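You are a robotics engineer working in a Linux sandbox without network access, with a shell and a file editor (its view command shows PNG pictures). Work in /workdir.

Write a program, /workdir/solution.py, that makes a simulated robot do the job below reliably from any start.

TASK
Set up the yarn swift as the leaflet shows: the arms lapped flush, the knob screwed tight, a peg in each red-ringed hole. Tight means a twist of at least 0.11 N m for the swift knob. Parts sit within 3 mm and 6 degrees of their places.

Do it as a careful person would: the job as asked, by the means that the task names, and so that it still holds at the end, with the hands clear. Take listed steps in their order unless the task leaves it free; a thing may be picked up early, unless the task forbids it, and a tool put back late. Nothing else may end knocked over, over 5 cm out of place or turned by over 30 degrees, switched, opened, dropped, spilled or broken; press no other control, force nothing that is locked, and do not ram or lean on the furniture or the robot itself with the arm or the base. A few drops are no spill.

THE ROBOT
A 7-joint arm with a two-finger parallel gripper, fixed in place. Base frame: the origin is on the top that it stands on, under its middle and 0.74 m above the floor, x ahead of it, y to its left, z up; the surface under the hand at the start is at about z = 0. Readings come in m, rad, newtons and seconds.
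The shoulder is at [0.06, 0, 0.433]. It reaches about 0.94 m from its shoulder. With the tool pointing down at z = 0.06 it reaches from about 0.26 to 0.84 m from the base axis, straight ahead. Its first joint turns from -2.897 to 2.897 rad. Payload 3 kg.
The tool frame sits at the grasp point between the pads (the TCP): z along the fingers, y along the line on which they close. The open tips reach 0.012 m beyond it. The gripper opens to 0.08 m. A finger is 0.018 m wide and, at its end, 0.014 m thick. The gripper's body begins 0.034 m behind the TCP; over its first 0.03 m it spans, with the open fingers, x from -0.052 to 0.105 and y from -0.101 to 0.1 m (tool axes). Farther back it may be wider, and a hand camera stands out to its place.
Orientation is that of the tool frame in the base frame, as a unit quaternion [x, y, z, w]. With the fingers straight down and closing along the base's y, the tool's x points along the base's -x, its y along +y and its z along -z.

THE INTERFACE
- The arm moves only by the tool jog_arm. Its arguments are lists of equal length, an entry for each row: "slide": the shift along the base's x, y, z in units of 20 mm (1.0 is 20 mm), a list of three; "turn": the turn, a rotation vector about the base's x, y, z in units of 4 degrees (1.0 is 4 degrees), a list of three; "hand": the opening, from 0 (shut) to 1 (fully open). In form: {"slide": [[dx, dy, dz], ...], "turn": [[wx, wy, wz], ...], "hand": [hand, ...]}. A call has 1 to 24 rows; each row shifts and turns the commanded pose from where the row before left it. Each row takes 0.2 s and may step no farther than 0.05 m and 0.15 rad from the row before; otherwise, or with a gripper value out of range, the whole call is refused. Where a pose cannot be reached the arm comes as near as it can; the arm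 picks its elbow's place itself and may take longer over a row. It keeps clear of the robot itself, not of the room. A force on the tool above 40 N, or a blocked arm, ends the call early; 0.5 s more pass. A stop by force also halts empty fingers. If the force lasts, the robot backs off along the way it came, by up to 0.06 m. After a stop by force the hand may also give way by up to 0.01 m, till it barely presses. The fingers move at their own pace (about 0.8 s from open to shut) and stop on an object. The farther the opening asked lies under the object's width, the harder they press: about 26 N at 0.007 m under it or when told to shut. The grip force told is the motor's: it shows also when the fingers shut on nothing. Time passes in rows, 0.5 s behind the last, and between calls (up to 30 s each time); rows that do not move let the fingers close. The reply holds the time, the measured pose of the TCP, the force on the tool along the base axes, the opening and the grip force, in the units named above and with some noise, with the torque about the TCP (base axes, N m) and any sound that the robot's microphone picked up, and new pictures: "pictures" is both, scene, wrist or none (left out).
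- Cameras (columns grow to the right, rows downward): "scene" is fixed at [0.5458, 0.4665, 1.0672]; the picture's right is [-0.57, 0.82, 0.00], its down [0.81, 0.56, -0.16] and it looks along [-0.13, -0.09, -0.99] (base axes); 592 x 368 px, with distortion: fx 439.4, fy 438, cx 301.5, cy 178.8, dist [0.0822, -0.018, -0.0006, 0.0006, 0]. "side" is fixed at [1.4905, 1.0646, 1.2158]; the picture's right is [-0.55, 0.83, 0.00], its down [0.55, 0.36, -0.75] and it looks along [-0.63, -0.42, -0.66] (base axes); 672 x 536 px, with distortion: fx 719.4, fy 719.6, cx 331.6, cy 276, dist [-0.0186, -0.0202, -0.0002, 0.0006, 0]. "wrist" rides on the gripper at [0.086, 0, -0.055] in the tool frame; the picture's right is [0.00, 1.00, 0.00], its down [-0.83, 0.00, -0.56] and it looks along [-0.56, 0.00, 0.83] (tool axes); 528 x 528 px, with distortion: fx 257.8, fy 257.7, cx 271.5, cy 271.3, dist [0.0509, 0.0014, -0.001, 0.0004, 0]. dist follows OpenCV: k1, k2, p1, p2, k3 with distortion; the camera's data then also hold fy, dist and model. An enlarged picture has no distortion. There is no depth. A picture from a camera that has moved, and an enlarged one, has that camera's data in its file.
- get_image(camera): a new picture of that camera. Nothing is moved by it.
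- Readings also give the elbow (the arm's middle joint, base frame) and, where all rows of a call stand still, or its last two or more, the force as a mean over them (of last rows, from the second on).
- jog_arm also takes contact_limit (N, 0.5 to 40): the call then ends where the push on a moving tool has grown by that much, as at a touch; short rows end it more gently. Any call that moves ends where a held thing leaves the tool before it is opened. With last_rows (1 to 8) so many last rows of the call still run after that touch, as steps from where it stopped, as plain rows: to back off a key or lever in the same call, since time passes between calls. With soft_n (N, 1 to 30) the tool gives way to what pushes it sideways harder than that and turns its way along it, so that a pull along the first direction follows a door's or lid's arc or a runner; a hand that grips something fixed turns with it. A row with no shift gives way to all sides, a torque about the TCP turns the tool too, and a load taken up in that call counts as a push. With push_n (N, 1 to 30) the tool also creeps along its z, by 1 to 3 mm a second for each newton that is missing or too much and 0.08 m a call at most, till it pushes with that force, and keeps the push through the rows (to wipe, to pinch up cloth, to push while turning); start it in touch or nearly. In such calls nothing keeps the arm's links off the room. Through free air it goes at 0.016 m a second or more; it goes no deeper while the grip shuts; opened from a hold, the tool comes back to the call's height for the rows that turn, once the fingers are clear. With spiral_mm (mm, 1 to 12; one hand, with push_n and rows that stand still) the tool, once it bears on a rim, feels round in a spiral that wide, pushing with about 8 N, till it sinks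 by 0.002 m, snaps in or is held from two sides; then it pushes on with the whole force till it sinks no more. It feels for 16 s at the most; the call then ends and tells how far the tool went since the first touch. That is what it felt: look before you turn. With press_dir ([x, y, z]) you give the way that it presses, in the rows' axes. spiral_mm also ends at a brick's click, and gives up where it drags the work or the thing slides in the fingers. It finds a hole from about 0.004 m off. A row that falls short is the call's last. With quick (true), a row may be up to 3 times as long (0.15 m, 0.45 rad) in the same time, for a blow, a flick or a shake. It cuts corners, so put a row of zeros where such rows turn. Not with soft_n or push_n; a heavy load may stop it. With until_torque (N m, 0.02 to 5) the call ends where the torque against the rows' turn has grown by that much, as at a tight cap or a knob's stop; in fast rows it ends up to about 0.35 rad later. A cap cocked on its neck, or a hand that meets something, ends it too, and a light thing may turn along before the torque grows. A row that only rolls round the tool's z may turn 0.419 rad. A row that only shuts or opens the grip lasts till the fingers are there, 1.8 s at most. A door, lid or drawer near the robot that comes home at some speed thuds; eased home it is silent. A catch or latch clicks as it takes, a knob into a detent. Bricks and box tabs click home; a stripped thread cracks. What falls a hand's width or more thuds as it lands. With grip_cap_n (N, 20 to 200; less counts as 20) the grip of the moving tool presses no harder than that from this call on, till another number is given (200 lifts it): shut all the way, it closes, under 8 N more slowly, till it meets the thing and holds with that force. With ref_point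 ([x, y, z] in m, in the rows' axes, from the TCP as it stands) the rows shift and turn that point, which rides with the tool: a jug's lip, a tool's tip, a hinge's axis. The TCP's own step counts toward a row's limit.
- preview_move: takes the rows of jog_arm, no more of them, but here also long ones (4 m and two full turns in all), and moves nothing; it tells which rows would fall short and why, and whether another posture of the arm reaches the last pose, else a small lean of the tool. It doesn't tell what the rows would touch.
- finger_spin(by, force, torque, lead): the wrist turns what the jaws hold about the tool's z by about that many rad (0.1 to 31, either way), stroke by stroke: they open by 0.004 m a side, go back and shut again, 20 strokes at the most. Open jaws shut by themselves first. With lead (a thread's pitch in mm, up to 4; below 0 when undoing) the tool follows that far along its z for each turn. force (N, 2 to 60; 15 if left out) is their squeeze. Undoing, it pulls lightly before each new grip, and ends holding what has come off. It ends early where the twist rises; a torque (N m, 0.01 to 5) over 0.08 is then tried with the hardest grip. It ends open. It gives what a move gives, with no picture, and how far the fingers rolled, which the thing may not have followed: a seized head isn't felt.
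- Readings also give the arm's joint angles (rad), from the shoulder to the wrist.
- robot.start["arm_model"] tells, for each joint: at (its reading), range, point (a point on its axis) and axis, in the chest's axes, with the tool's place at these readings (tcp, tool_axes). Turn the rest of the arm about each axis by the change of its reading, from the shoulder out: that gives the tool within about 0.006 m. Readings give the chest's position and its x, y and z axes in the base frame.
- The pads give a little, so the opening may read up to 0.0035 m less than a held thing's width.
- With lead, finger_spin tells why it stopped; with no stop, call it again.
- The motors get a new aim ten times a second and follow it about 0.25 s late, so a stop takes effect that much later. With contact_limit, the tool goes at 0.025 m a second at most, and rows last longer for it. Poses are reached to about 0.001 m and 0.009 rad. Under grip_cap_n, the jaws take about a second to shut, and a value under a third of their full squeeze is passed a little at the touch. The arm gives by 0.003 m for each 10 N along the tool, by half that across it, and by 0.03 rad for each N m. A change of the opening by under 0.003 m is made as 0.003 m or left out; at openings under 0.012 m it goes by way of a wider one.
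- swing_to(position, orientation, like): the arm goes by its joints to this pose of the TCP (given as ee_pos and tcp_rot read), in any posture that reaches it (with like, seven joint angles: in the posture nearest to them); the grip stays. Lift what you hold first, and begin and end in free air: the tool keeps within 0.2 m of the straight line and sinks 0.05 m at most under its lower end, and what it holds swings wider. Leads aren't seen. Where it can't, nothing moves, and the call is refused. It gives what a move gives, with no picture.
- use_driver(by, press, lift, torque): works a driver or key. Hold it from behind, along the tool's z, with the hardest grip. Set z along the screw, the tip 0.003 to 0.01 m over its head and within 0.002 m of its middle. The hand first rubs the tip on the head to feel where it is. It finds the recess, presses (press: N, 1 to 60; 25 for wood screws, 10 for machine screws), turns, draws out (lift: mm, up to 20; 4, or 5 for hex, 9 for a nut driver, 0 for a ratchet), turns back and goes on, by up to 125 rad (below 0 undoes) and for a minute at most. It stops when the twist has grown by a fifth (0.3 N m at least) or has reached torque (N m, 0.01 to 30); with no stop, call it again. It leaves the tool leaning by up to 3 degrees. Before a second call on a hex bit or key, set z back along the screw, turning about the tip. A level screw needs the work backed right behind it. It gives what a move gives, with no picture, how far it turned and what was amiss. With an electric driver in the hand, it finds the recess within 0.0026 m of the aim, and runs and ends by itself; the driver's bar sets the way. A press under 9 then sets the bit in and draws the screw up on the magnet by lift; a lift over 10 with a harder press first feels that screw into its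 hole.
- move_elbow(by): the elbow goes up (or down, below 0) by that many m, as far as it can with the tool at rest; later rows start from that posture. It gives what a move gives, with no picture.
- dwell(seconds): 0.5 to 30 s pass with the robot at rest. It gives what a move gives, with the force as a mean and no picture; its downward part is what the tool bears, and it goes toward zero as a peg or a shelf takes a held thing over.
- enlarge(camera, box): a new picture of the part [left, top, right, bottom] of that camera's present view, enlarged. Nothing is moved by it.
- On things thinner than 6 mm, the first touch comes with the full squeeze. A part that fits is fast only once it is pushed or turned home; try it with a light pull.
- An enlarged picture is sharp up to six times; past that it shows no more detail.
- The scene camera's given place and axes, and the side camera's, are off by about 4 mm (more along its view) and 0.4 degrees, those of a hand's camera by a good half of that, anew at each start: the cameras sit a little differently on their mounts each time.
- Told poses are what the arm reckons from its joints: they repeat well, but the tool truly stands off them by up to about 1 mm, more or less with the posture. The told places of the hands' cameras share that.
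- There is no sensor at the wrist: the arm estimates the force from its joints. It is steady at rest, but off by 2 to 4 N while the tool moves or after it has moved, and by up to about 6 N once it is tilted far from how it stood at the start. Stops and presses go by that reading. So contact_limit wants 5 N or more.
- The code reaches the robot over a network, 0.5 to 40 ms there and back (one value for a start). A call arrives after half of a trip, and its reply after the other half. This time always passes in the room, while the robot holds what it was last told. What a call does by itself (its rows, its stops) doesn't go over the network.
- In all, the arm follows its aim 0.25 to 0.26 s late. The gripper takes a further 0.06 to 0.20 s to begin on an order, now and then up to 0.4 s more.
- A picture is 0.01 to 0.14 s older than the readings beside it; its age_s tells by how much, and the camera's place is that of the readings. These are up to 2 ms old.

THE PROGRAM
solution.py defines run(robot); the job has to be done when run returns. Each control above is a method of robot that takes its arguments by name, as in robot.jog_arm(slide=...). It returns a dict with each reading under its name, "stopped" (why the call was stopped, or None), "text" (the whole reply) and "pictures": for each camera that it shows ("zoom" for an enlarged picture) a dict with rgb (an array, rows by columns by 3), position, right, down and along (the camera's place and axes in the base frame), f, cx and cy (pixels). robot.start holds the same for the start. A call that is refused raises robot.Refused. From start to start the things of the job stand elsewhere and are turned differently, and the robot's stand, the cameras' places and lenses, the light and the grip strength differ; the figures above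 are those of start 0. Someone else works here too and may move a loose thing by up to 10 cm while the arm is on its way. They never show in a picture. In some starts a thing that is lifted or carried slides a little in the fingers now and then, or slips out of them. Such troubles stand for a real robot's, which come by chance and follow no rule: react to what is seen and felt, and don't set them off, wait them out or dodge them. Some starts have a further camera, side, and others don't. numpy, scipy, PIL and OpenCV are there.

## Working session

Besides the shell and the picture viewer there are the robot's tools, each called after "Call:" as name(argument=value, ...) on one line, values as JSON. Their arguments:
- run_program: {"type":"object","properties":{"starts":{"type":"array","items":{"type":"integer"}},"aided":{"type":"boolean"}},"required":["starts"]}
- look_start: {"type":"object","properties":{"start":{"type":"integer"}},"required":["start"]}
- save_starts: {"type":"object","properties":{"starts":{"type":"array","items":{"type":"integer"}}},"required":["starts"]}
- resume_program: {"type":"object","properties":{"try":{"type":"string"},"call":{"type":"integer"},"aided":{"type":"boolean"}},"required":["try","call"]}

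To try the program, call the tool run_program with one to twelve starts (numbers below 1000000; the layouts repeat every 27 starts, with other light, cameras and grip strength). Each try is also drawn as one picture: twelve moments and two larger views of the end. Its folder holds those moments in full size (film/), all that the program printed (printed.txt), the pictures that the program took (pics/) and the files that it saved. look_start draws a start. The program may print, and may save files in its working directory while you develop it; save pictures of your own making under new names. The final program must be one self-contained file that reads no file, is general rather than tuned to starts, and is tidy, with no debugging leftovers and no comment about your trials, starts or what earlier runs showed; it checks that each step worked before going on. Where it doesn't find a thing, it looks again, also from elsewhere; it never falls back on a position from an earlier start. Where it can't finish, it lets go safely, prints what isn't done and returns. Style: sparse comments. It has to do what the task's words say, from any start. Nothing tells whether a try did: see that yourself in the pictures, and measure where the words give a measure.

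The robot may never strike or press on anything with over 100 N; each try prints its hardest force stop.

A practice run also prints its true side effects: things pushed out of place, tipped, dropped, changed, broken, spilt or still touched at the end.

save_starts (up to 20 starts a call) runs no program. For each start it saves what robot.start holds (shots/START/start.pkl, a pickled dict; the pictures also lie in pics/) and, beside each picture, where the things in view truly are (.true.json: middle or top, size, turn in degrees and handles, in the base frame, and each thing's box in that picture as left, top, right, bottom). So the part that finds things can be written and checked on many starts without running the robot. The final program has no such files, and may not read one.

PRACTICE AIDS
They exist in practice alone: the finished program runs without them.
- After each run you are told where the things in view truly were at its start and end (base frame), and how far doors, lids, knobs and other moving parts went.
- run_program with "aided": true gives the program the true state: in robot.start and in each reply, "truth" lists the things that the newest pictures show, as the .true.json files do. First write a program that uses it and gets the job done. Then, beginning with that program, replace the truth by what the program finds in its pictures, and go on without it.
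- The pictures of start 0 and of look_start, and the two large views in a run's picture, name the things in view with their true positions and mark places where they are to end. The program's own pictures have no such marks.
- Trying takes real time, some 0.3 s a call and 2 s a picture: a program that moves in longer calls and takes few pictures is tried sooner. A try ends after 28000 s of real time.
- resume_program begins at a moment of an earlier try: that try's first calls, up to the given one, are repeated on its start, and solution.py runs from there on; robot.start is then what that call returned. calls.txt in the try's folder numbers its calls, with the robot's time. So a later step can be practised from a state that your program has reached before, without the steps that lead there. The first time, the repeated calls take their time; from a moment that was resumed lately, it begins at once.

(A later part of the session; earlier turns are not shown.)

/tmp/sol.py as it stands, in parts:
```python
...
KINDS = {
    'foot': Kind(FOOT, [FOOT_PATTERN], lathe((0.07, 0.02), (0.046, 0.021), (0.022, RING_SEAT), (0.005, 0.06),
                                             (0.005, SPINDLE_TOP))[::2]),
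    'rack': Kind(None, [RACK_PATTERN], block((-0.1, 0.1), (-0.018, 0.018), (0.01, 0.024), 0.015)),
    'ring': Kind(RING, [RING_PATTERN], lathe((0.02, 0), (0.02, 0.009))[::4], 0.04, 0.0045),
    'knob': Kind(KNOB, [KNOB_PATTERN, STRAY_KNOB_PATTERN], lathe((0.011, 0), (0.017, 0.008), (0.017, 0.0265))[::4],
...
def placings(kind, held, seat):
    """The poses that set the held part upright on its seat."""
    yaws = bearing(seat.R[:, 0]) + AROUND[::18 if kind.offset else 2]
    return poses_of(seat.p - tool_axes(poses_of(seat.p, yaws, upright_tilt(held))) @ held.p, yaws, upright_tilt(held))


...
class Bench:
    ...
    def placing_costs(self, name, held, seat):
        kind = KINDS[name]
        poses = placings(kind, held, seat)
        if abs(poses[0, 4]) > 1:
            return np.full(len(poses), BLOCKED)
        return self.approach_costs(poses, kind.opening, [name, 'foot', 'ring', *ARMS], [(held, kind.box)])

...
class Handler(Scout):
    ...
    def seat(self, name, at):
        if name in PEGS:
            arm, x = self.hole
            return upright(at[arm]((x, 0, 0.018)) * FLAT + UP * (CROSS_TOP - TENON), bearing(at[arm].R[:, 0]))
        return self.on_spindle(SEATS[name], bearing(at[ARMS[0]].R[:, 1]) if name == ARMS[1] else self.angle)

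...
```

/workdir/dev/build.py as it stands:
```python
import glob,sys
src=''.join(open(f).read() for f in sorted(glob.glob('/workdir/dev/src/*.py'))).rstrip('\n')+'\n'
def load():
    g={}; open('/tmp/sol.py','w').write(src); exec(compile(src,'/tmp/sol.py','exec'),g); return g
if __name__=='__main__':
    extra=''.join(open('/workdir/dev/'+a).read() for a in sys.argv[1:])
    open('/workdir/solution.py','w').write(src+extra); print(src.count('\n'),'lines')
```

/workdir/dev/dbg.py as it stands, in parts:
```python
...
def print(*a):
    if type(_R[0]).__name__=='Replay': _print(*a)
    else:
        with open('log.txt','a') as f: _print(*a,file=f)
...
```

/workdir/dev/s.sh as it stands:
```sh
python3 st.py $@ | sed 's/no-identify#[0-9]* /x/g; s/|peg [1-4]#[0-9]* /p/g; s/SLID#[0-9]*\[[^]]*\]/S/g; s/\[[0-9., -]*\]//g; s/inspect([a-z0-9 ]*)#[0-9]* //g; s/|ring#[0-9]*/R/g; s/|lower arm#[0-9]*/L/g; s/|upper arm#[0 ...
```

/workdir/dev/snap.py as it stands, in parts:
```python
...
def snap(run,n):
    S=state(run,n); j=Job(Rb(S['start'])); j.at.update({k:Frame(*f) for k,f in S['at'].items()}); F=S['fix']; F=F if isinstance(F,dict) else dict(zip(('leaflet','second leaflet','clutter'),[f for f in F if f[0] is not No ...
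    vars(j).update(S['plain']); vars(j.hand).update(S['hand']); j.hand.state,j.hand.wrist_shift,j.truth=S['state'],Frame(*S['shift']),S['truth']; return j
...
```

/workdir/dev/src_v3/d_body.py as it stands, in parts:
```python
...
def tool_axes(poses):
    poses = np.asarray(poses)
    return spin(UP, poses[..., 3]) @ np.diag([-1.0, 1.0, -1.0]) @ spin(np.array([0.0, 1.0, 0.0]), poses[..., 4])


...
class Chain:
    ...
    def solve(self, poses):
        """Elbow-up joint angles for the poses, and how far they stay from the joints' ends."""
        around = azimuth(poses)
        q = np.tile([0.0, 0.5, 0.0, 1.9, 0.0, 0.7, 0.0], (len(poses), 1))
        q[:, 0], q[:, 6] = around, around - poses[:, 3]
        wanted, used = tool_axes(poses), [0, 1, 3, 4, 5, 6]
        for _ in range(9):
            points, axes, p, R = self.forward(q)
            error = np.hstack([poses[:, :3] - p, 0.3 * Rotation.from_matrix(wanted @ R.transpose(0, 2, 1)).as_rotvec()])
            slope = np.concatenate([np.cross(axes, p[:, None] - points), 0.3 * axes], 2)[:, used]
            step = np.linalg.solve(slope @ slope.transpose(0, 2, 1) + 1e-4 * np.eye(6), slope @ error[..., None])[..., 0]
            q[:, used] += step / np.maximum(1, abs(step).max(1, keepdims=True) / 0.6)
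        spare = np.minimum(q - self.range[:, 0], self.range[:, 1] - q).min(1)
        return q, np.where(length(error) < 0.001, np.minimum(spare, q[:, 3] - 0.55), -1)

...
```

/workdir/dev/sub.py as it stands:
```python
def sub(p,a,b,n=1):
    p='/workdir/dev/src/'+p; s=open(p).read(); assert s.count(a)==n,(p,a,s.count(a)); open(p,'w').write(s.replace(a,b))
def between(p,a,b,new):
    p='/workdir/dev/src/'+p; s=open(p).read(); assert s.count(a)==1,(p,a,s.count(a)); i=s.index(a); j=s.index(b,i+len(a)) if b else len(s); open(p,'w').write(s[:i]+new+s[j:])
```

```bash
cd /workdir/dev; cat > p.py <<'E'
from sub import *
sub('d_body.py','''        wanted, used = tool_axes(poses), [0, 1, 3, 4, 5, 6]
''','''        wanted, ease = tool_axes(poses), np.array([1, 1, 0.15, 1, 1, 1, 1])
''')
between('d_body.py','            slope = np.concatenate([np.cross(axes','        spare = np.minimum(q','''            slope = np.concatenate([np.cross(axes, p[:, None] - points), 0.3 * axes], 2) * ease[:, None]
            step = ease * np.linalg.solve(slope @ slope.transpose(0, 2, 1) + 1e-4 * np.eye(7), slope @ error[..., None])[..., 0]
            q += step / np.maximum(1, abs(step).max(1, keepdims=True) / 0.6)
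''')
E
python3 p.py; cat > q.py <<'E'
from snap import *
for n in (158,192,224):
    j=snap('045_start130',n); b=j.bench; name='upper arm'; K=KINDS[name]; seat=j.seat(name,j.at); P=placings(K,j.held,seat)
    print(n,b.placing_costs(name,j.held,seat),b.chain.solve(P)[0])
E
python3 q.py; sed -n '/peg 1.*#4[0-9][0-9]/,$p' ../runs/045_start130/log.txt | cut -c1-200 | tail -22; grep -B12 -A12 "find\['knob" ../runs/045_start133/log.txt | cut -c1-200
```

```text
158 [2.142 2.128] [[ 0.949  0.541 -0.078  2.687  0.037 -0.081 -1.511]
 [ 0.536  0.542  0.083  2.677 -0.004 -0.068  1.397]]
192 [2.206 2.193] [[ 0.98   0.54  -0.106  2.688  0.024 -0.078 -1.491]
 [ 0.509  0.54   0.112  2.677  0.03  -0.063  1.36 ]]
224 [2.109 2.096] [[ 0.812  0.544  0.011  2.687 -0.01  -0.09  -1.525]
 [ 0.669  0.546 -0.011  2.679  0.008 -0.084  1.437]]
> mount['peg 1'] #411 t722.0
 > pick['peg 1'] #411 t722.0
  plan peg 1 9.2 [0.0724 0.3003 0.0783 1.2217 0.    ] cpu 3.6
  locate['peg 1'] #419 -> True [ 72.4 300.4   9. ] y0.3 t[0. 0.] truth [0.072, 0.3, 0.057] y180.0 t0 q[0.84, 0.85, 0.84, 0.84, 0.85, 0.15, 0.84, 0.11, 0.28] pose [0.0743 0.3263 0.1684 1.2198 0.0088] q
  locate['peg 1'] #422 -> True [ 72.5 300.3   9. ] y0.3 t[0. 0.] truth [0.072, 0.3, 0.057] y180.0 t0 q[0.83, 0.84, 0.8, 0.84, 0.84, 0.16, 0.84, 0.11, 0.72] pose [ 0.0718  0.3009  0.1236  1.2198 -0.002
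 > insert[] #427 t750.8
  measure_held[] #434 -> True [-0.9  0.8 78. ] up [-0.2 -0.6] q[0.58, 0.6, 0.57, 0.78, 0.55, 0.49, 0.7, 0.55, 0.49, 0.42, 0.96] pose [ 0.2348  0.3476  0.155   2.3494 -0.0034] q3 0.044
  measure_cross['upper arm'] #436 -> True [333.  249.3  49.3] y134.5 t[0.1 0.2] truth [0.333, 0.249, 0.058] y134.0 t180 q[1.0]
  > release[] #438 t763.4
   > wipe_off['peg 1'] #438 t763.4
  > find_swift[] #450 t780.0
   measure_foot[] #456 -> True [332.9 249.5   0. ] y-0.0 t[0. 0.] truth [0.333, 0.249, 0.041] y134.0 t0 q[0.09, 1.0]
   measure_cross['lower arm'] #457 -> True [332.8 249.5  48.6] y38.4 t[ 0.6 -0.2] truth [0.332, 0.249, 0.058] y128.0 t180 q[0.11, 0.1, 0.07, 0.06, 0.09, 0.09, 0.89, 0.91, 0.91, 0.13, 0.07, 0.05, 0.07,
  > find['peg 1'] #457 t785.8
   identify['peg 1'] #471 -> True [245.8 359.5  52.3] y119.2 t[ 0.  -0.3] up [ 0.0006 -0.0051  1.    ] truth [0.246, 0.359, 0.1] y-123.0 t0 q0.86
 leave[] #471 ->  q[] fit [245.7 359.6  52.3] y90.6 t[ 0.1 -0.3]
> stand_down[] #471 t802.6
calls 476 t 811.0 cpu 88
  measure_foot[] #240 -> True [ 414.6 -136.8    0. ] y-0.1 t[0. 0.] truth [0.414, -0.136, 0.041] y90.0 t0 q[1.0]
  measure_cross['lower arm'] #241 -> True [ 415.6 -135.9   47.7] y-0.2 t[ 0.  -0.5] truth [0.415, -0.136, 0.106] y-90.0 t180 q[0.99]
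   #244 t343.2 jog_arm [0.4149, -0.104, 0.0722] F [0.4, 0.0, -2.6] op 0.03 stopped in row 9: the force on the tool changed by as much as was asked; the commanded pos []  
   #245 t344.8 jog_arm [0.415, -0.1038, 0.0627] F [-0.9, 0.6, 1.4] op 0.03 stopped in row 5: the force on the tool changed by as much as was asked; the commanded pos []  
  > release[] #245 t344.8
 leave[] #251 ->  q[0.99] fit [ 414.5 -137.    49. ] y90.0 t[0.3 0.2]
> screw_on[] #251 t350.4
 > pick['knob'] #251 t350.4
  plan knob 0.5 [0.3098 0.2567 0.0203 1.7453 0.    ] cpu 3.3
  locate['knob'] #259 -> True [307.8 257.4   0. ] y-3.8 t[0. 0.] truth [0.307, 0.257, 0.014] y62.0 t0 q[0.98, 0.98] pose [0.3096 0.2563 0.1103 1.7449 0.0013] q3 0.002
   #260 MOVED swift knob [0.307, 0.257, 0.014] [0.312, 0.307, 0.014]
  locate['knob'] #262 -> False [307.8 257.4   0. ] y-3.8 t[0. 0.] truth [0.312, 0.307, 0.014] y62.0 t0 q[0.0, 0.0] pose [0.3085 0.2576 0.0501 1.7449 0.0013] q3 -0.023
  > find['knob'] #263 t369.9
   identify['knob'] #276 -> True [312.3 307.6   0. ] y-1.8 t[0. 0.] up [0. 0. 1.] truth [0.312, 0.307, 0.014] y62.0 t0 q0.98
  plan knob 0.9 [0.3123 0.3076 0.0203 2.2689 0.    ] cpu 2.8
  locate['knob'] #284 -> True [312.2 307.4   0. ] y-0.2 t[0. 0.] truth [0.312, 0.307, 0.014] y62.0 t0 q[0.95, 0.95] pose [0.3121 0.3075 0.11   2.268  0.0054] q3 -0.007
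  locate['knob'] #287 -> True [312.4 307.1   0. ] y0.1 t[0. 0.] truth [0.312, 0.307, 0.014] y62.0 t0 q[0.98, 0.98] pose [ 0.3126  0.3071  0.0497  2.268  -0.001 ] q3 0.0
 > insert[] #292 t420.8
  measure_held[] #300 -> True [-0.   0.2 19.6] up [-0.4  0. ] q[0.99] pose [ 0.4143 -0.1367  0.1157  2.4456  0.0038] q3 0.005
  measure_foot[] #301 -> True [ 415.3 -137.     0. ] y-0.1 t[0. 0.] truth [0.414, -0.136, 0.041] y90.0 t0 q[0.89]
   #305 t436.4 jog_arm [0.415, -0.1366, 0.0955] F [0.1, -0.9, 0.3] op 0.0329 stopped in row 4: the force on the tool changed by as much as was asked; the commanded pos []  
   #306 t502.5 finger_spin [0.4152, -0.1361, 0.0909] F [0.8, 0.1, -0.2] op 0.0507 None [] 21.118 
   #307 t564.6 finger_spin [0.4156, -0.1357, 0.0892] F [-1.0, -0.8, 0.3] op 0.0507 None [] 15.882 
   #308 t586.6 finger_spin [0.4153, -0.1362, 0.0888] F [0.0, -0.9, -0.7] op 0.0507 the twist at the wrist rose to the torque asked for [] 0.367 
> mount['peg 1', 'peg 2', 'peg 3', 'peg 4'] #311 t591.2
```

```bash
cd /workdir/dev; python3 build.py dbg.py; for i in $(seq 55); do grep -q done /tmp/lf4.txt && break; sleep 10; done; cat /tmp/lf4.txt
```

```text
1750 lines
2 missing ['rack']
4 phantom 3 [-0.782 -0.146]
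9 missing ['rack']
21 missing ['rack']
32 missing ['rack']
36 missing ['rack', 'knob']
39 missing ['upper arm']
101 missing ['rack']
102 missing ['ring']
117 missing ['rack']
133 missing ['rack']
134 missing ['ring']
1002 missing ['foot']
1003 missing ['rack', 'ring']
1004 phantom 5 [-0.828 -0.178]
1005 phantom 7 [-0.842 -0.209]
1009 missing ['upper arm']
1011 missing ['rack']
1014 phantom 5 [-0.812 -0.162]
1015 missing []
1019 missing ['upper arm']
1020 missing ['foot', 'rack', 'knob']
done
```

Call:
run_program(starts=[136,137,138,139,140,141,142,143,144,145,146,128], aided=true)

```text
start 136: the program ran to its end; ended at 670 s after 369 calls; force stops 0; side effects: none; picture: runs/046_start136/film.png
truly, at the start (base frame, m): swift foot middle [0.563, 0.069, 0.041], turned -87.0 degrees; thrust ring middle [0.653, 0.329, 0.005], turned 136.0 degrees; swift arm middle [0.346, -0.088, 0.009], turned 123.0 degrees; swift arm middle [0.265, -0.192, 0.009], turned 147.0 degrees; yarn peg middle [0.631, 0.207, 0.057], turned 45.0 degrees; yarn peg middle [0.663, 0.239, 0.057], turned 45.0 degrees; yarn peg middle [0.695, 0.271, 0.057], turned 45.0 degrees; yarn peg middle [0.726, 0.303, 0.057], turned 45.0 degrees; swift knob middle [0.717, 0.17, 0.014], turned 177.0 degrees; leaflet middle [0.294, 0.321, 0.133], turned 46.0 degrees; potted geranium middle [0.113, 0.608, 0.11], turned -45.0 degrees
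truly, at the end (base frame, m): swift foot middle [0.563, 0.068, 0.041], turned -88.0 degrees; thrust ring middle [0.563, 0.068, 0.045], turned 170.0 degrees; swift arm middle [0.563, 0.068, 0.058], turned 172.0 degrees; swift arm middle [0.563, 0.068, 0.058], turned 82.0 degrees; yarn peg middle [0.543, -0.07, 0.1], turned -43.0 degrees; yarn peg middle [0.583, 0.207, 0.1], turned 88.0 degrees; yarn peg middle [0.424, 0.087, 0.1], turned -2.0 degrees; yarn peg middle [0.701, 0.049, 0.1], turned -2.0 degrees; swift knob middle [0.563, 0.068, 0.082], turned 179.0 degrees

start 137: the program ran to its end; ended at 893 s after 484 calls; force stops 0; side effects: none; picture: runs/046_start137/film.png
truly, at the start (base frame, m): swift foot middle [0.645, 0.045, 0.041], turned 77.0 degrees; thrust ring middle [0.469, -0.149, 0.005], turned 157.0 degrees; swift arm middle [0.691, -0.206, 0.009], turned 28.0 degrees; swift arm middle [0.778, -0.385, 0.009], turned -114.0 degrees; yarn peg middle [0.43, 0.065, 0.057], turned 135.0 degrees; yarn peg middle [0.398, 0.097, 0.057], turned 135.0 degrees; yarn peg middle [0.366, 0.129, 0.057], turned 135.0 degrees; yarn peg middle [0.334, 0.161, 0.057], turned 135.0 degrees; swift knob middle [0.492, -0.037, 0.014], turned -125.0 degrees; lantern cane middle [0.254, 0.353, 0.047], turned 135.0 degrees; lantern cane middle [0.227, 0.326, 0.047], turned 135.0 degrees; lantern cane middle [0.281, 0.38, 0.047], turned 135.0 degrees; lantern cane middle [0.2, 0.299, 0.047], turned 135.0 degrees; lantern cane middle [0.308, 0.407, 0.047], turned 135.0 degrees; lantern cane middle [0.173, 0.272, 0.047], turned 135.0 degrees
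truly, at the end (base frame, m): swift foot middle [0.645, 0.045, 0.041], turned 75.0 degrees; thrust ring middle [0.645, 0.046, 0.045], turned -174.0 degrees; swift arm middle [0.645, 0.046, 0.058], turned 76.0 degrees; swift arm middle [0.645, 0.046, 0.058], turned -14.0 degrees; yarn peg middle [0.679, 0.181, 0.1], turned -150.0 degrees; yarn peg middle [0.61, -0.09, 0.1], turned 70.0 degrees; yarn peg middle [0.781, 0.012, 0.1], turned 172.0 degrees; yarn peg middle [0.509, 0.08, 0.1], turned 130.0 degrees; swift knob middle [0.645, 0.045, 0.082], turned -77.0 degrees

start 138: the program ran to its end; ended at 623 s after 333 calls; force stops 0; side effects: none; picture: runs/046_start138/film.png
truly, at the start (base frame, m): swift foot middle [0.484, 0.024, 0.041], turned 153.0 degrees; thrust ring middle [0.696, 0.033, 0.005], turned -50.0 degrees; swift arm middle [0.36, -0.183, 0.009], turned -31.0 degrees; swift arm middle [0.225, -0.25, 0.009], turned 140.0 degrees; yarn peg middle [0.631, 0.136, 0.057], turned 45.0 degrees; yarn peg middle [0.663, 0.168, 0.057], turned 45.0 degrees; yarn peg middle [0.695, 0.2, 0.057], turned 45.0 degrees; yarn peg middle [0.726, 0.232, 0.057], turned 45.0 degrees; swift knob middle [0.689, -0.063, 0.014], turned 159.0 degrees
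truly, at the end (base frame, m): swift foot middle [0.484, 0.024, 0.041], turned 153.0 degrees; thrust ring middle [0.485, 0.023, 0.045], turned -50.0 degrees; swift arm middle [0.484, 0.023, 0.058], turned 8.0 degrees; swift arm middle [0.484, 0.023, 0.058], turned 98.0 degrees; yarn peg middle [0.346, 0.003, 0.1], turned -166.0 degrees; yarn peg middle [0.623, 0.044, 0.1], turned 3.0 degrees; yarn peg middle [0.464, 0.162, 0.1], turned 43.0 degrees; yarn peg middle [0.505, -0.115, 0.1], turned 104.0 degrees; swift knob middle [0.484, 0.024, 0.082], turned -180.0 degrees; leaflet middle [0.323, 0.266, 0.133], turned 56.0 degrees

start 139: the program ran to its end; ended at 695 s after 375 calls; force stops 0; side effects: none; picture: runs/046_start139/film.png
truly, at the start (base frame, m): swift foot middle [0.359, 0.358, 0.041], turned -89.0 degrees; thrust ring middle [0.347, 0.195, 0.005], turned -3.0 degrees; swift arm middle [0.63, 0.322, 0.009], turned 63.0 degrees; swift arm middle [0.818, 0.332, 0.009], turned -83.0 degrees; yarn peg middle [0.207, 0.3, 0.057], turned 180.0 degrees; yarn peg middle [0.162, 0.3, 0.057], turned 180.0 degrees; yarn peg middle [0.117, 0.3, 0.057], turned 180.0 degrees; yarn peg middle [0.072, 0.3, 0.057], turned 180.0 degrees; swift knob middle [0.406, 0.501, 0.014], turned -88.0 degrees; leaflet middle [0.46, 0.021, 0.133], turned -180.0 degrees
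truly, at the end (base frame, m): swift foot middle [0.359, 0.357, 0.041], turned -89.0 degrees; thrust ring middle [0.359, 0.357, 0.045], turned 27.0 degrees; swift arm middle [0.359, 0.357, 0.058], turned 45.0 degrees; swift arm middle [0.359, 0.357, 0.058], turned -45.0 degrees; yarn peg middle [0.26, 0.258, 0.1], turned -135.0 degrees; yarn peg middle [0.458, 0.456, 0.1], turned -154.0 degrees; yarn peg middle [0.458, 0.258, 0.1], turned 93.0 degrees; yarn peg middle [0.26, 0.456, 0.1], turned -117.0 degrees; swift knob middle [0.359, 0.357, 0.082], turned -93.0 degrees

start 140: the program ran to its end; ended at 786 s after 432 calls; force stops 0; side effects: none; picture: runs/046_start140/film.png
truly, at the start (base frame, m): 
truly, at the end (base frame, m): swift foot middle [0.459, 0.256, 0.041], turned -55.0 degrees; thrust ring middle [0.459, 0.256, 0.045], turned 152.0 degrees; swift arm middle [0.459, 0.255, 0.058], turned -138.0 degrees; swift arm middle [0.459, 0.255, 0.058], turned -48.0 degrees; yarn peg middle [0.355, 0.162, 0.1], turned -137.0 degrees; yarn peg middle [0.563, 0.349, 0.1], turned -168.0 degrees; yarn peg middle [0.553, 0.151, 0.1], turned -89.0 degrees; yarn peg middle [0.366, 0.36, 0.1], turned -157.0 degrees; swift knob middle [0.459, 0.256, 0.082], turned 148.0 degrees; leaflet middle [0.442, 0.025, 0.133], turned 176.0 degrees

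start 141: the program ran to its end; ended at 970 s after 582 calls; force stops 0; side effects: none; picture: runs/046_start141/film.png
truly, at the start (base frame, m): swift foot middle [0.564, 0.127, 0.041], turned -172.0 degrees; thrust ring middle [0.735, 0.036, 0.005], turned -151.0 degrees; swift arm middle [0.657, -0.177, 0.009], turned 80.0 degrees; swift arm middle [0.742, -0.364, 0.009], turned -146.0 degrees; yarn peg middle [0.43, 0.065, 0.057], turned 135.0 degrees; yarn peg middle [0.398, 0.097, 0.057], turned 135.0 degrees; yarn peg middle [0.366, 0.129, 0.057], turned 135.0 degrees; yarn peg middle [0.334, 0.161, 0.057], turned 135.0 degrees; swift knob middle [0.504, -0.079, 0.014], turned 176.0 degrees; leaflet middle [0.359, -0.323, 0.133], turned 133.0 degrees
truly, at the end (base frame, m): swift foot middle [0.518, 0.154, 0.041], turned -174.0 degrees; thrust ring middle [0.518, 0.155, 0.045], turned -98.0 degrees; swift arm middle [0.518, 0.154, 0.058], turned 67.0 degrees; swift arm middle [0.518, 0.154, 0.058], turned -23.0 degrees; yarn peg middle [0.389, 0.21, 0.1], turned 123.0 degrees; yarn peg middle [0.462, 0.026, 0.1], turned 61.0 degrees; yarn peg middle [0.574, 0.283, 0.1], turned -119.0 degrees; yarn peg middle [0.646, 0.099, 0.1], turned -148.0 degrees; swift knob middle [0.518, 0.154, 0.082], turned -177.0 degrees; lantern cane middle [0.254, 0.353, 0.047], turned 135.0 degrees; lantern cane middle [0.227, 0.326, 0.047], turned 135.0 degrees; lantern cane middle [0.281, 0.38, 0.047], turned 135.0 degrees; lantern cane middle [0.2, 0.299, 0.047], turned 135.0 degrees; lantern cane middle [0.308, 0.407, 0.047], turned 135.0 degrees; lantern cane middle [0.173, 0.272, 0.047], turned 135.0 degrees

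start 142: the program ran to its end; ended at 748 s after 410 calls; force stops 0; side effects: none; picture: runs/046_start142/film.png
truly, at the start (base frame, m): swift foot middle [0.549, 0.216, 0.041], turned -47.0 degrees; thrust ring middle [0.034, 0.403, 0.005], turned -154.0 degrees; swift arm middle [0.525, 0.443, 0.009], turned -166.0 degrees; swift arm middle [0.819, 0.275, 0.009], turned -97.0 degrees; yarn peg middle [0.207, 0.3, 0.057], turned 180.0 degrees; yarn peg middle [0.162, 0.3, 0.057], turned 180.0 degrees; yarn peg middle [0.117, 0.3, 0.057], turned 180.0 degrees; yarn peg middle [0.072, 0.3, 0.057], turned 180.0 degrees; swift knob middle [0.368, 0.282, 0.014], turned -161.0 degrees; lantern cane middle [-0.12, 0.417, 0.047], turned 180.0 degrees; lantern cane middle [-0.12, 0.455, 0.047], turned 180.0 degrees; lantern cane middle [-0.12, 0.379, 0.047], turned 180.0 degrees; lantern cane middle [-0.12, 0.341, 0.047], turned 180.0 degrees; lantern cane middle [-0.12, 0.303, 0.047], turned 180.0 degrees; lantern cane middle [-0.12, 0.265, 0.047], turned 180.0 degrees
truly, at the end (base frame, m): swift foot middle [0.548, 0.216, 0.041], turned -46.0 degrees; thrust ring middle [0.548, 0.216, 0.045], turned -164.0 degrees; swift arm middle [0.548, 0.215, 0.058], turned -143.0 degrees; swift arm middle [0.548, 0.216, 0.058], turned -53.0 degrees; yarn peg middle [0.437, 0.131, 0.1], turned 39.0 degrees; yarn peg middle [0.66, 0.3, 0.1], turned -173.0 degrees; yarn peg middle [0.633, 0.104, 0.1], turned -95.0 degrees; yarn peg middle [0.463, 0.327, 0.1], turned -162.0 degrees; swift knob middle [0.548, 0.216, 0.082], turned 174.0 degrees

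start 143: the program ran to its end; ended at 681 s after 382 calls; force stops 0; side effects: none; picture: runs/046_start143/film.png
truly, at the start (base frame, m): swift foot middle [0.414, -0.325, 0.041], turned 50.0 degrees; thrust ring middle [0.222, -0.241, 0.005], turned 48.0 degrees; swift arm middle [0.331, -0.572, 0.009], turned 17.0 degrees; swift arm middle [0.317, -0.696, 0.009], turned 175.0 degrees; yarn peg middle [0.3, -0.107, 0.057], turned 90.0 degrees; yarn peg middle [0.3, -0.062, 0.057], turned 90.0 degrees; yarn peg middle [0.3, -0.017, 0.057], turned 90.0 degrees; yarn peg middle [0.3, 0.028, 0.057], turned 90.0 degrees; swift knob middle [0.252, 0.082, 0.014], turned -42.0 degrees; leaflet middle [-0.018, -0.451, 0.133], turned 94.0 degrees
truly, at the end (base frame, m): swift foot middle [0.415, -0.326, 0.041], turned 46.0 degrees; thrust ring middle [0.415, -0.326, 0.045], turned 44.0 degrees; swift arm middle [0.414, -0.327, 0.058], turned -9.0 degrees; swift arm middle [0.415, -0.327, 0.058], turned -99.0 degrees; yarn peg middle [0.553, -0.349, 0.1], turned 152.0 degrees; yarn peg middle [0.276, -0.304, 0.1], turned 141.0 degrees; yarn peg middle [0.392, -0.465, 0.1], turned 122.0 degrees; yarn peg middle [0.437, -0.188, 0.1], turned 111.0 degrees; swift knob middle [0.415, -0.326, 0.082], turned -48.0 degrees

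start 144: the program ran to its end; ended at 714 s after 399 calls; force stops 0; side effects: none; picture: runs/046_start144/film.png
truly, at the start (base frame, m): 
truly, at the end (base frame, m): swift foot middle [0.482, -0.074, 0.041], turned 93.0 degrees; thrust ring middle [0.482, -0.075, 0.045], turned 61.0 degrees; swift arm middle [0.482, -0.074, 0.058], turned 15.0 degrees; swift arm middle [0.482, -0.074, 0.058], turned -75.0 degrees; yarn peg middle [0.346, -0.109, 0.1], turned -172.0 degrees; yarn peg middle [0.617, -0.039, 0.1], turned 180.0 degrees; yarn peg middle [0.518, -0.209, 0.1], turned 100.0 degrees; yarn peg middle [0.447, 0.062, 0.1], turned -140.0 degrees; swift knob middle [0.482, -0.074, 0.082], turned 165.0 degrees

start 145: the program ran to its end; ended at 650 s after 358 calls; force stops 0; side effects: none; picture: runs/046_start145/film.png
truly, at the start (base frame, m): 
truly, at the end (base frame, m): swift foot middle [0.384, 0.291, 0.041], turned 174.0 degrees; thrust ring middle [0.385, 0.291, 0.045], turned 48.0 degrees; swift arm middle [0.384, 0.29, 0.058], turned 142.0 degrees; swift arm middle [0.384, 0.291, 0.058], turned -128.0 degrees; yarn peg middle [0.494, 0.204, 0.1], turned 142.0 degrees; yarn peg middle [0.274, 0.377, 0.1], turned 142.0 degrees; yarn peg middle [0.471, 0.4, 0.1], turned 51.0 degrees; yarn peg middle [0.297, 0.181, 0.1], turned -87.0 degrees; swift knob middle [0.384, 0.291, 0.082], turned 71.0 degrees; leaflet middle [0.116, 0.393, 0.133], turned 100.0 degrees

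start 146: the program ran to its end; ended at 634 s after 357 calls; force stops 0; side effects: none; picture: runs/046_start146/film.png
truly, at the start (base frame, m): swift foot middle [0.364, -0.175, 0.041], turned 112.0 degrees; thrust ring middle [0.67, 0.014, 0.005], turned 3.0 degrees; swift arm middle [0.144, -0.276, 0.009], turned -38.0 degrees; swift arm middle [0.255, -0.273, 0.009], turned 133.0 degrees; yarn peg middle [0.631, 0.136, 0.057], turned 45.0 degrees; yarn peg middle [0.663, 0.168, 0.057], turned 45.0 degrees; yarn peg middle [0.695, 0.2, 0.057], turned 45.0 degrees; yarn peg middle [0.726, 0.232, 0.057], turned 45.0 degrees; swift knob middle [0.816, 0.115, 0.014], turned 17.0 degrees
truly, at the end (base frame, m): swift foot middle [0.364, -0.175, 0.041], turned 111.0 degrees; thrust ring middle [0.364, -0.175, 0.045], turned 2.0 degrees; swift arm middle [0.364, -0.175, 0.058], turned -45.0 degrees; swift arm middle [0.364, -0.175, 0.058], turned -135.0 degrees; yarn peg middle [0.462, -0.275, 0.1], turned -38.0 degrees; yarn peg middle [0.265, -0.075, 0.1], turned 159.0 degrees; yarn peg middle [0.463, -0.076, 0.1], turned 39.0 degrees; yarn peg middle [0.264, -0.273, 0.1], turned 50.0 degrees; swift knob middle [0.364, -0.175, 0.082], turned 13.0 degrees

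start 128: the program ran to its end; ended at 635 s after 356 calls; force stops 0; side effects: none; picture: runs/046_start128/film.png
truly, at the start (base frame, m): swift foot middle [0.488, 0.227, 0.041], turned -176.0 degrees; thrust ring middle [0.497, 0.414, 0.005], turned -175.0 degrees; swift arm middle [0.298, 0.307, 0.009], turned 80.0 degrees; swift arm middle [0.316, -0.024, 0.009], turned -158.0 degrees; yarn peg middle [0.35, 0.543, 0.057], turned 90.0 degrees; yarn peg middle [0.35, 0.588, 0.057], turned 90.0 degrees; yarn peg middle [0.35, 0.633, 0.057], turned 90.0 degrees; yarn peg middle [0.35, 0.678, 0.057], turned 90.0 degrees; swift knob middle [0.473, 0.69, 0.014], turned -160.0 degrees; leaflet middle [0.089, 0.377, 0.133], turned 103.0 degrees; potted geranium middle [-0.3, 0.46, 0.11], turned 0.0 degrees
truly, at the end (base frame, m): swift foot middle [0.488, 0.227, 0.041], turned -176.0 degrees; thrust ring middle [0.489, 0.227, 0.045], turned -175.0 degrees; swift arm middle [0.489, 0.226, 0.058], turned 157.0 degrees; swift arm middle [0.489, 0.227, 0.058], turned -113.0 degrees; yarn peg middle [0.618, 0.172, 0.1], turned 158.0 degrees; yarn peg middle [0.36, 0.281, 0.1], turned 158.0 degrees; yarn peg middle [0.543, 0.356, 0.1], turned 68.0 degrees; yarn peg middle [0.434, 0.097, 0.1], turned 85.0 degrees; swift knob middle [0.488, 0.227, 0.082], turned -179.0 degrees
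```

```bash
cd /workdir/dev; sh s.sh 046
```

```text
046_start128 R L U S K S ppppcalls 356
046_start136 R MOVED(thrust ring)#52 no-locate#54 find(ring)#55 S L S U S K ppppcalls 369
046_start137 R L U spin_cross()#140 drag(upper arm)#140 K MOVED(swift knob)#211 DROP#211 find(knob)#214 K spin_cross()#242 put_down()#273 MOVED(swift knob)#281 find(knob)#283 xK ppppcalls 484
046_start138 R L U S K ppppcalls 333
046_start139 R L U spin_cross()#131 drag(upper arm)#131 no-locate#147 find(upper arm)#147 K ppppcalls 375
046_start140 R DROP#60 find(ring)#63 R L DROP#135 find(lower arm)#138 L U K MOVED(swift foot)#279 pS ppS pcalls 432
046_start141 find(rack)#9 MOVED(swift foot)#21 find(foot)#44 find(ring)#84 R DROP#124 find(ring)#127 R DROP#165 find(ring)#168 R L S U DROP#286 find(upper arm)#289 U DROP#334 find(upper arm)#337 U K ppppcalls 582
046_start142 R L U spin_cross()#137 drag(upper arm)#137 K MOVED(swift knob)#204 no-locate#206 find(knob)#207 ppppcalls 410
046_start143 R L U K ppppcalls 382
046_start144 R DROP#63 find(ring)#66 R L U K ppS w ppcalls 399
046_start145 R L U K ppppcalls 358
046_start146 R L U S K ppS ppcalls 357
```

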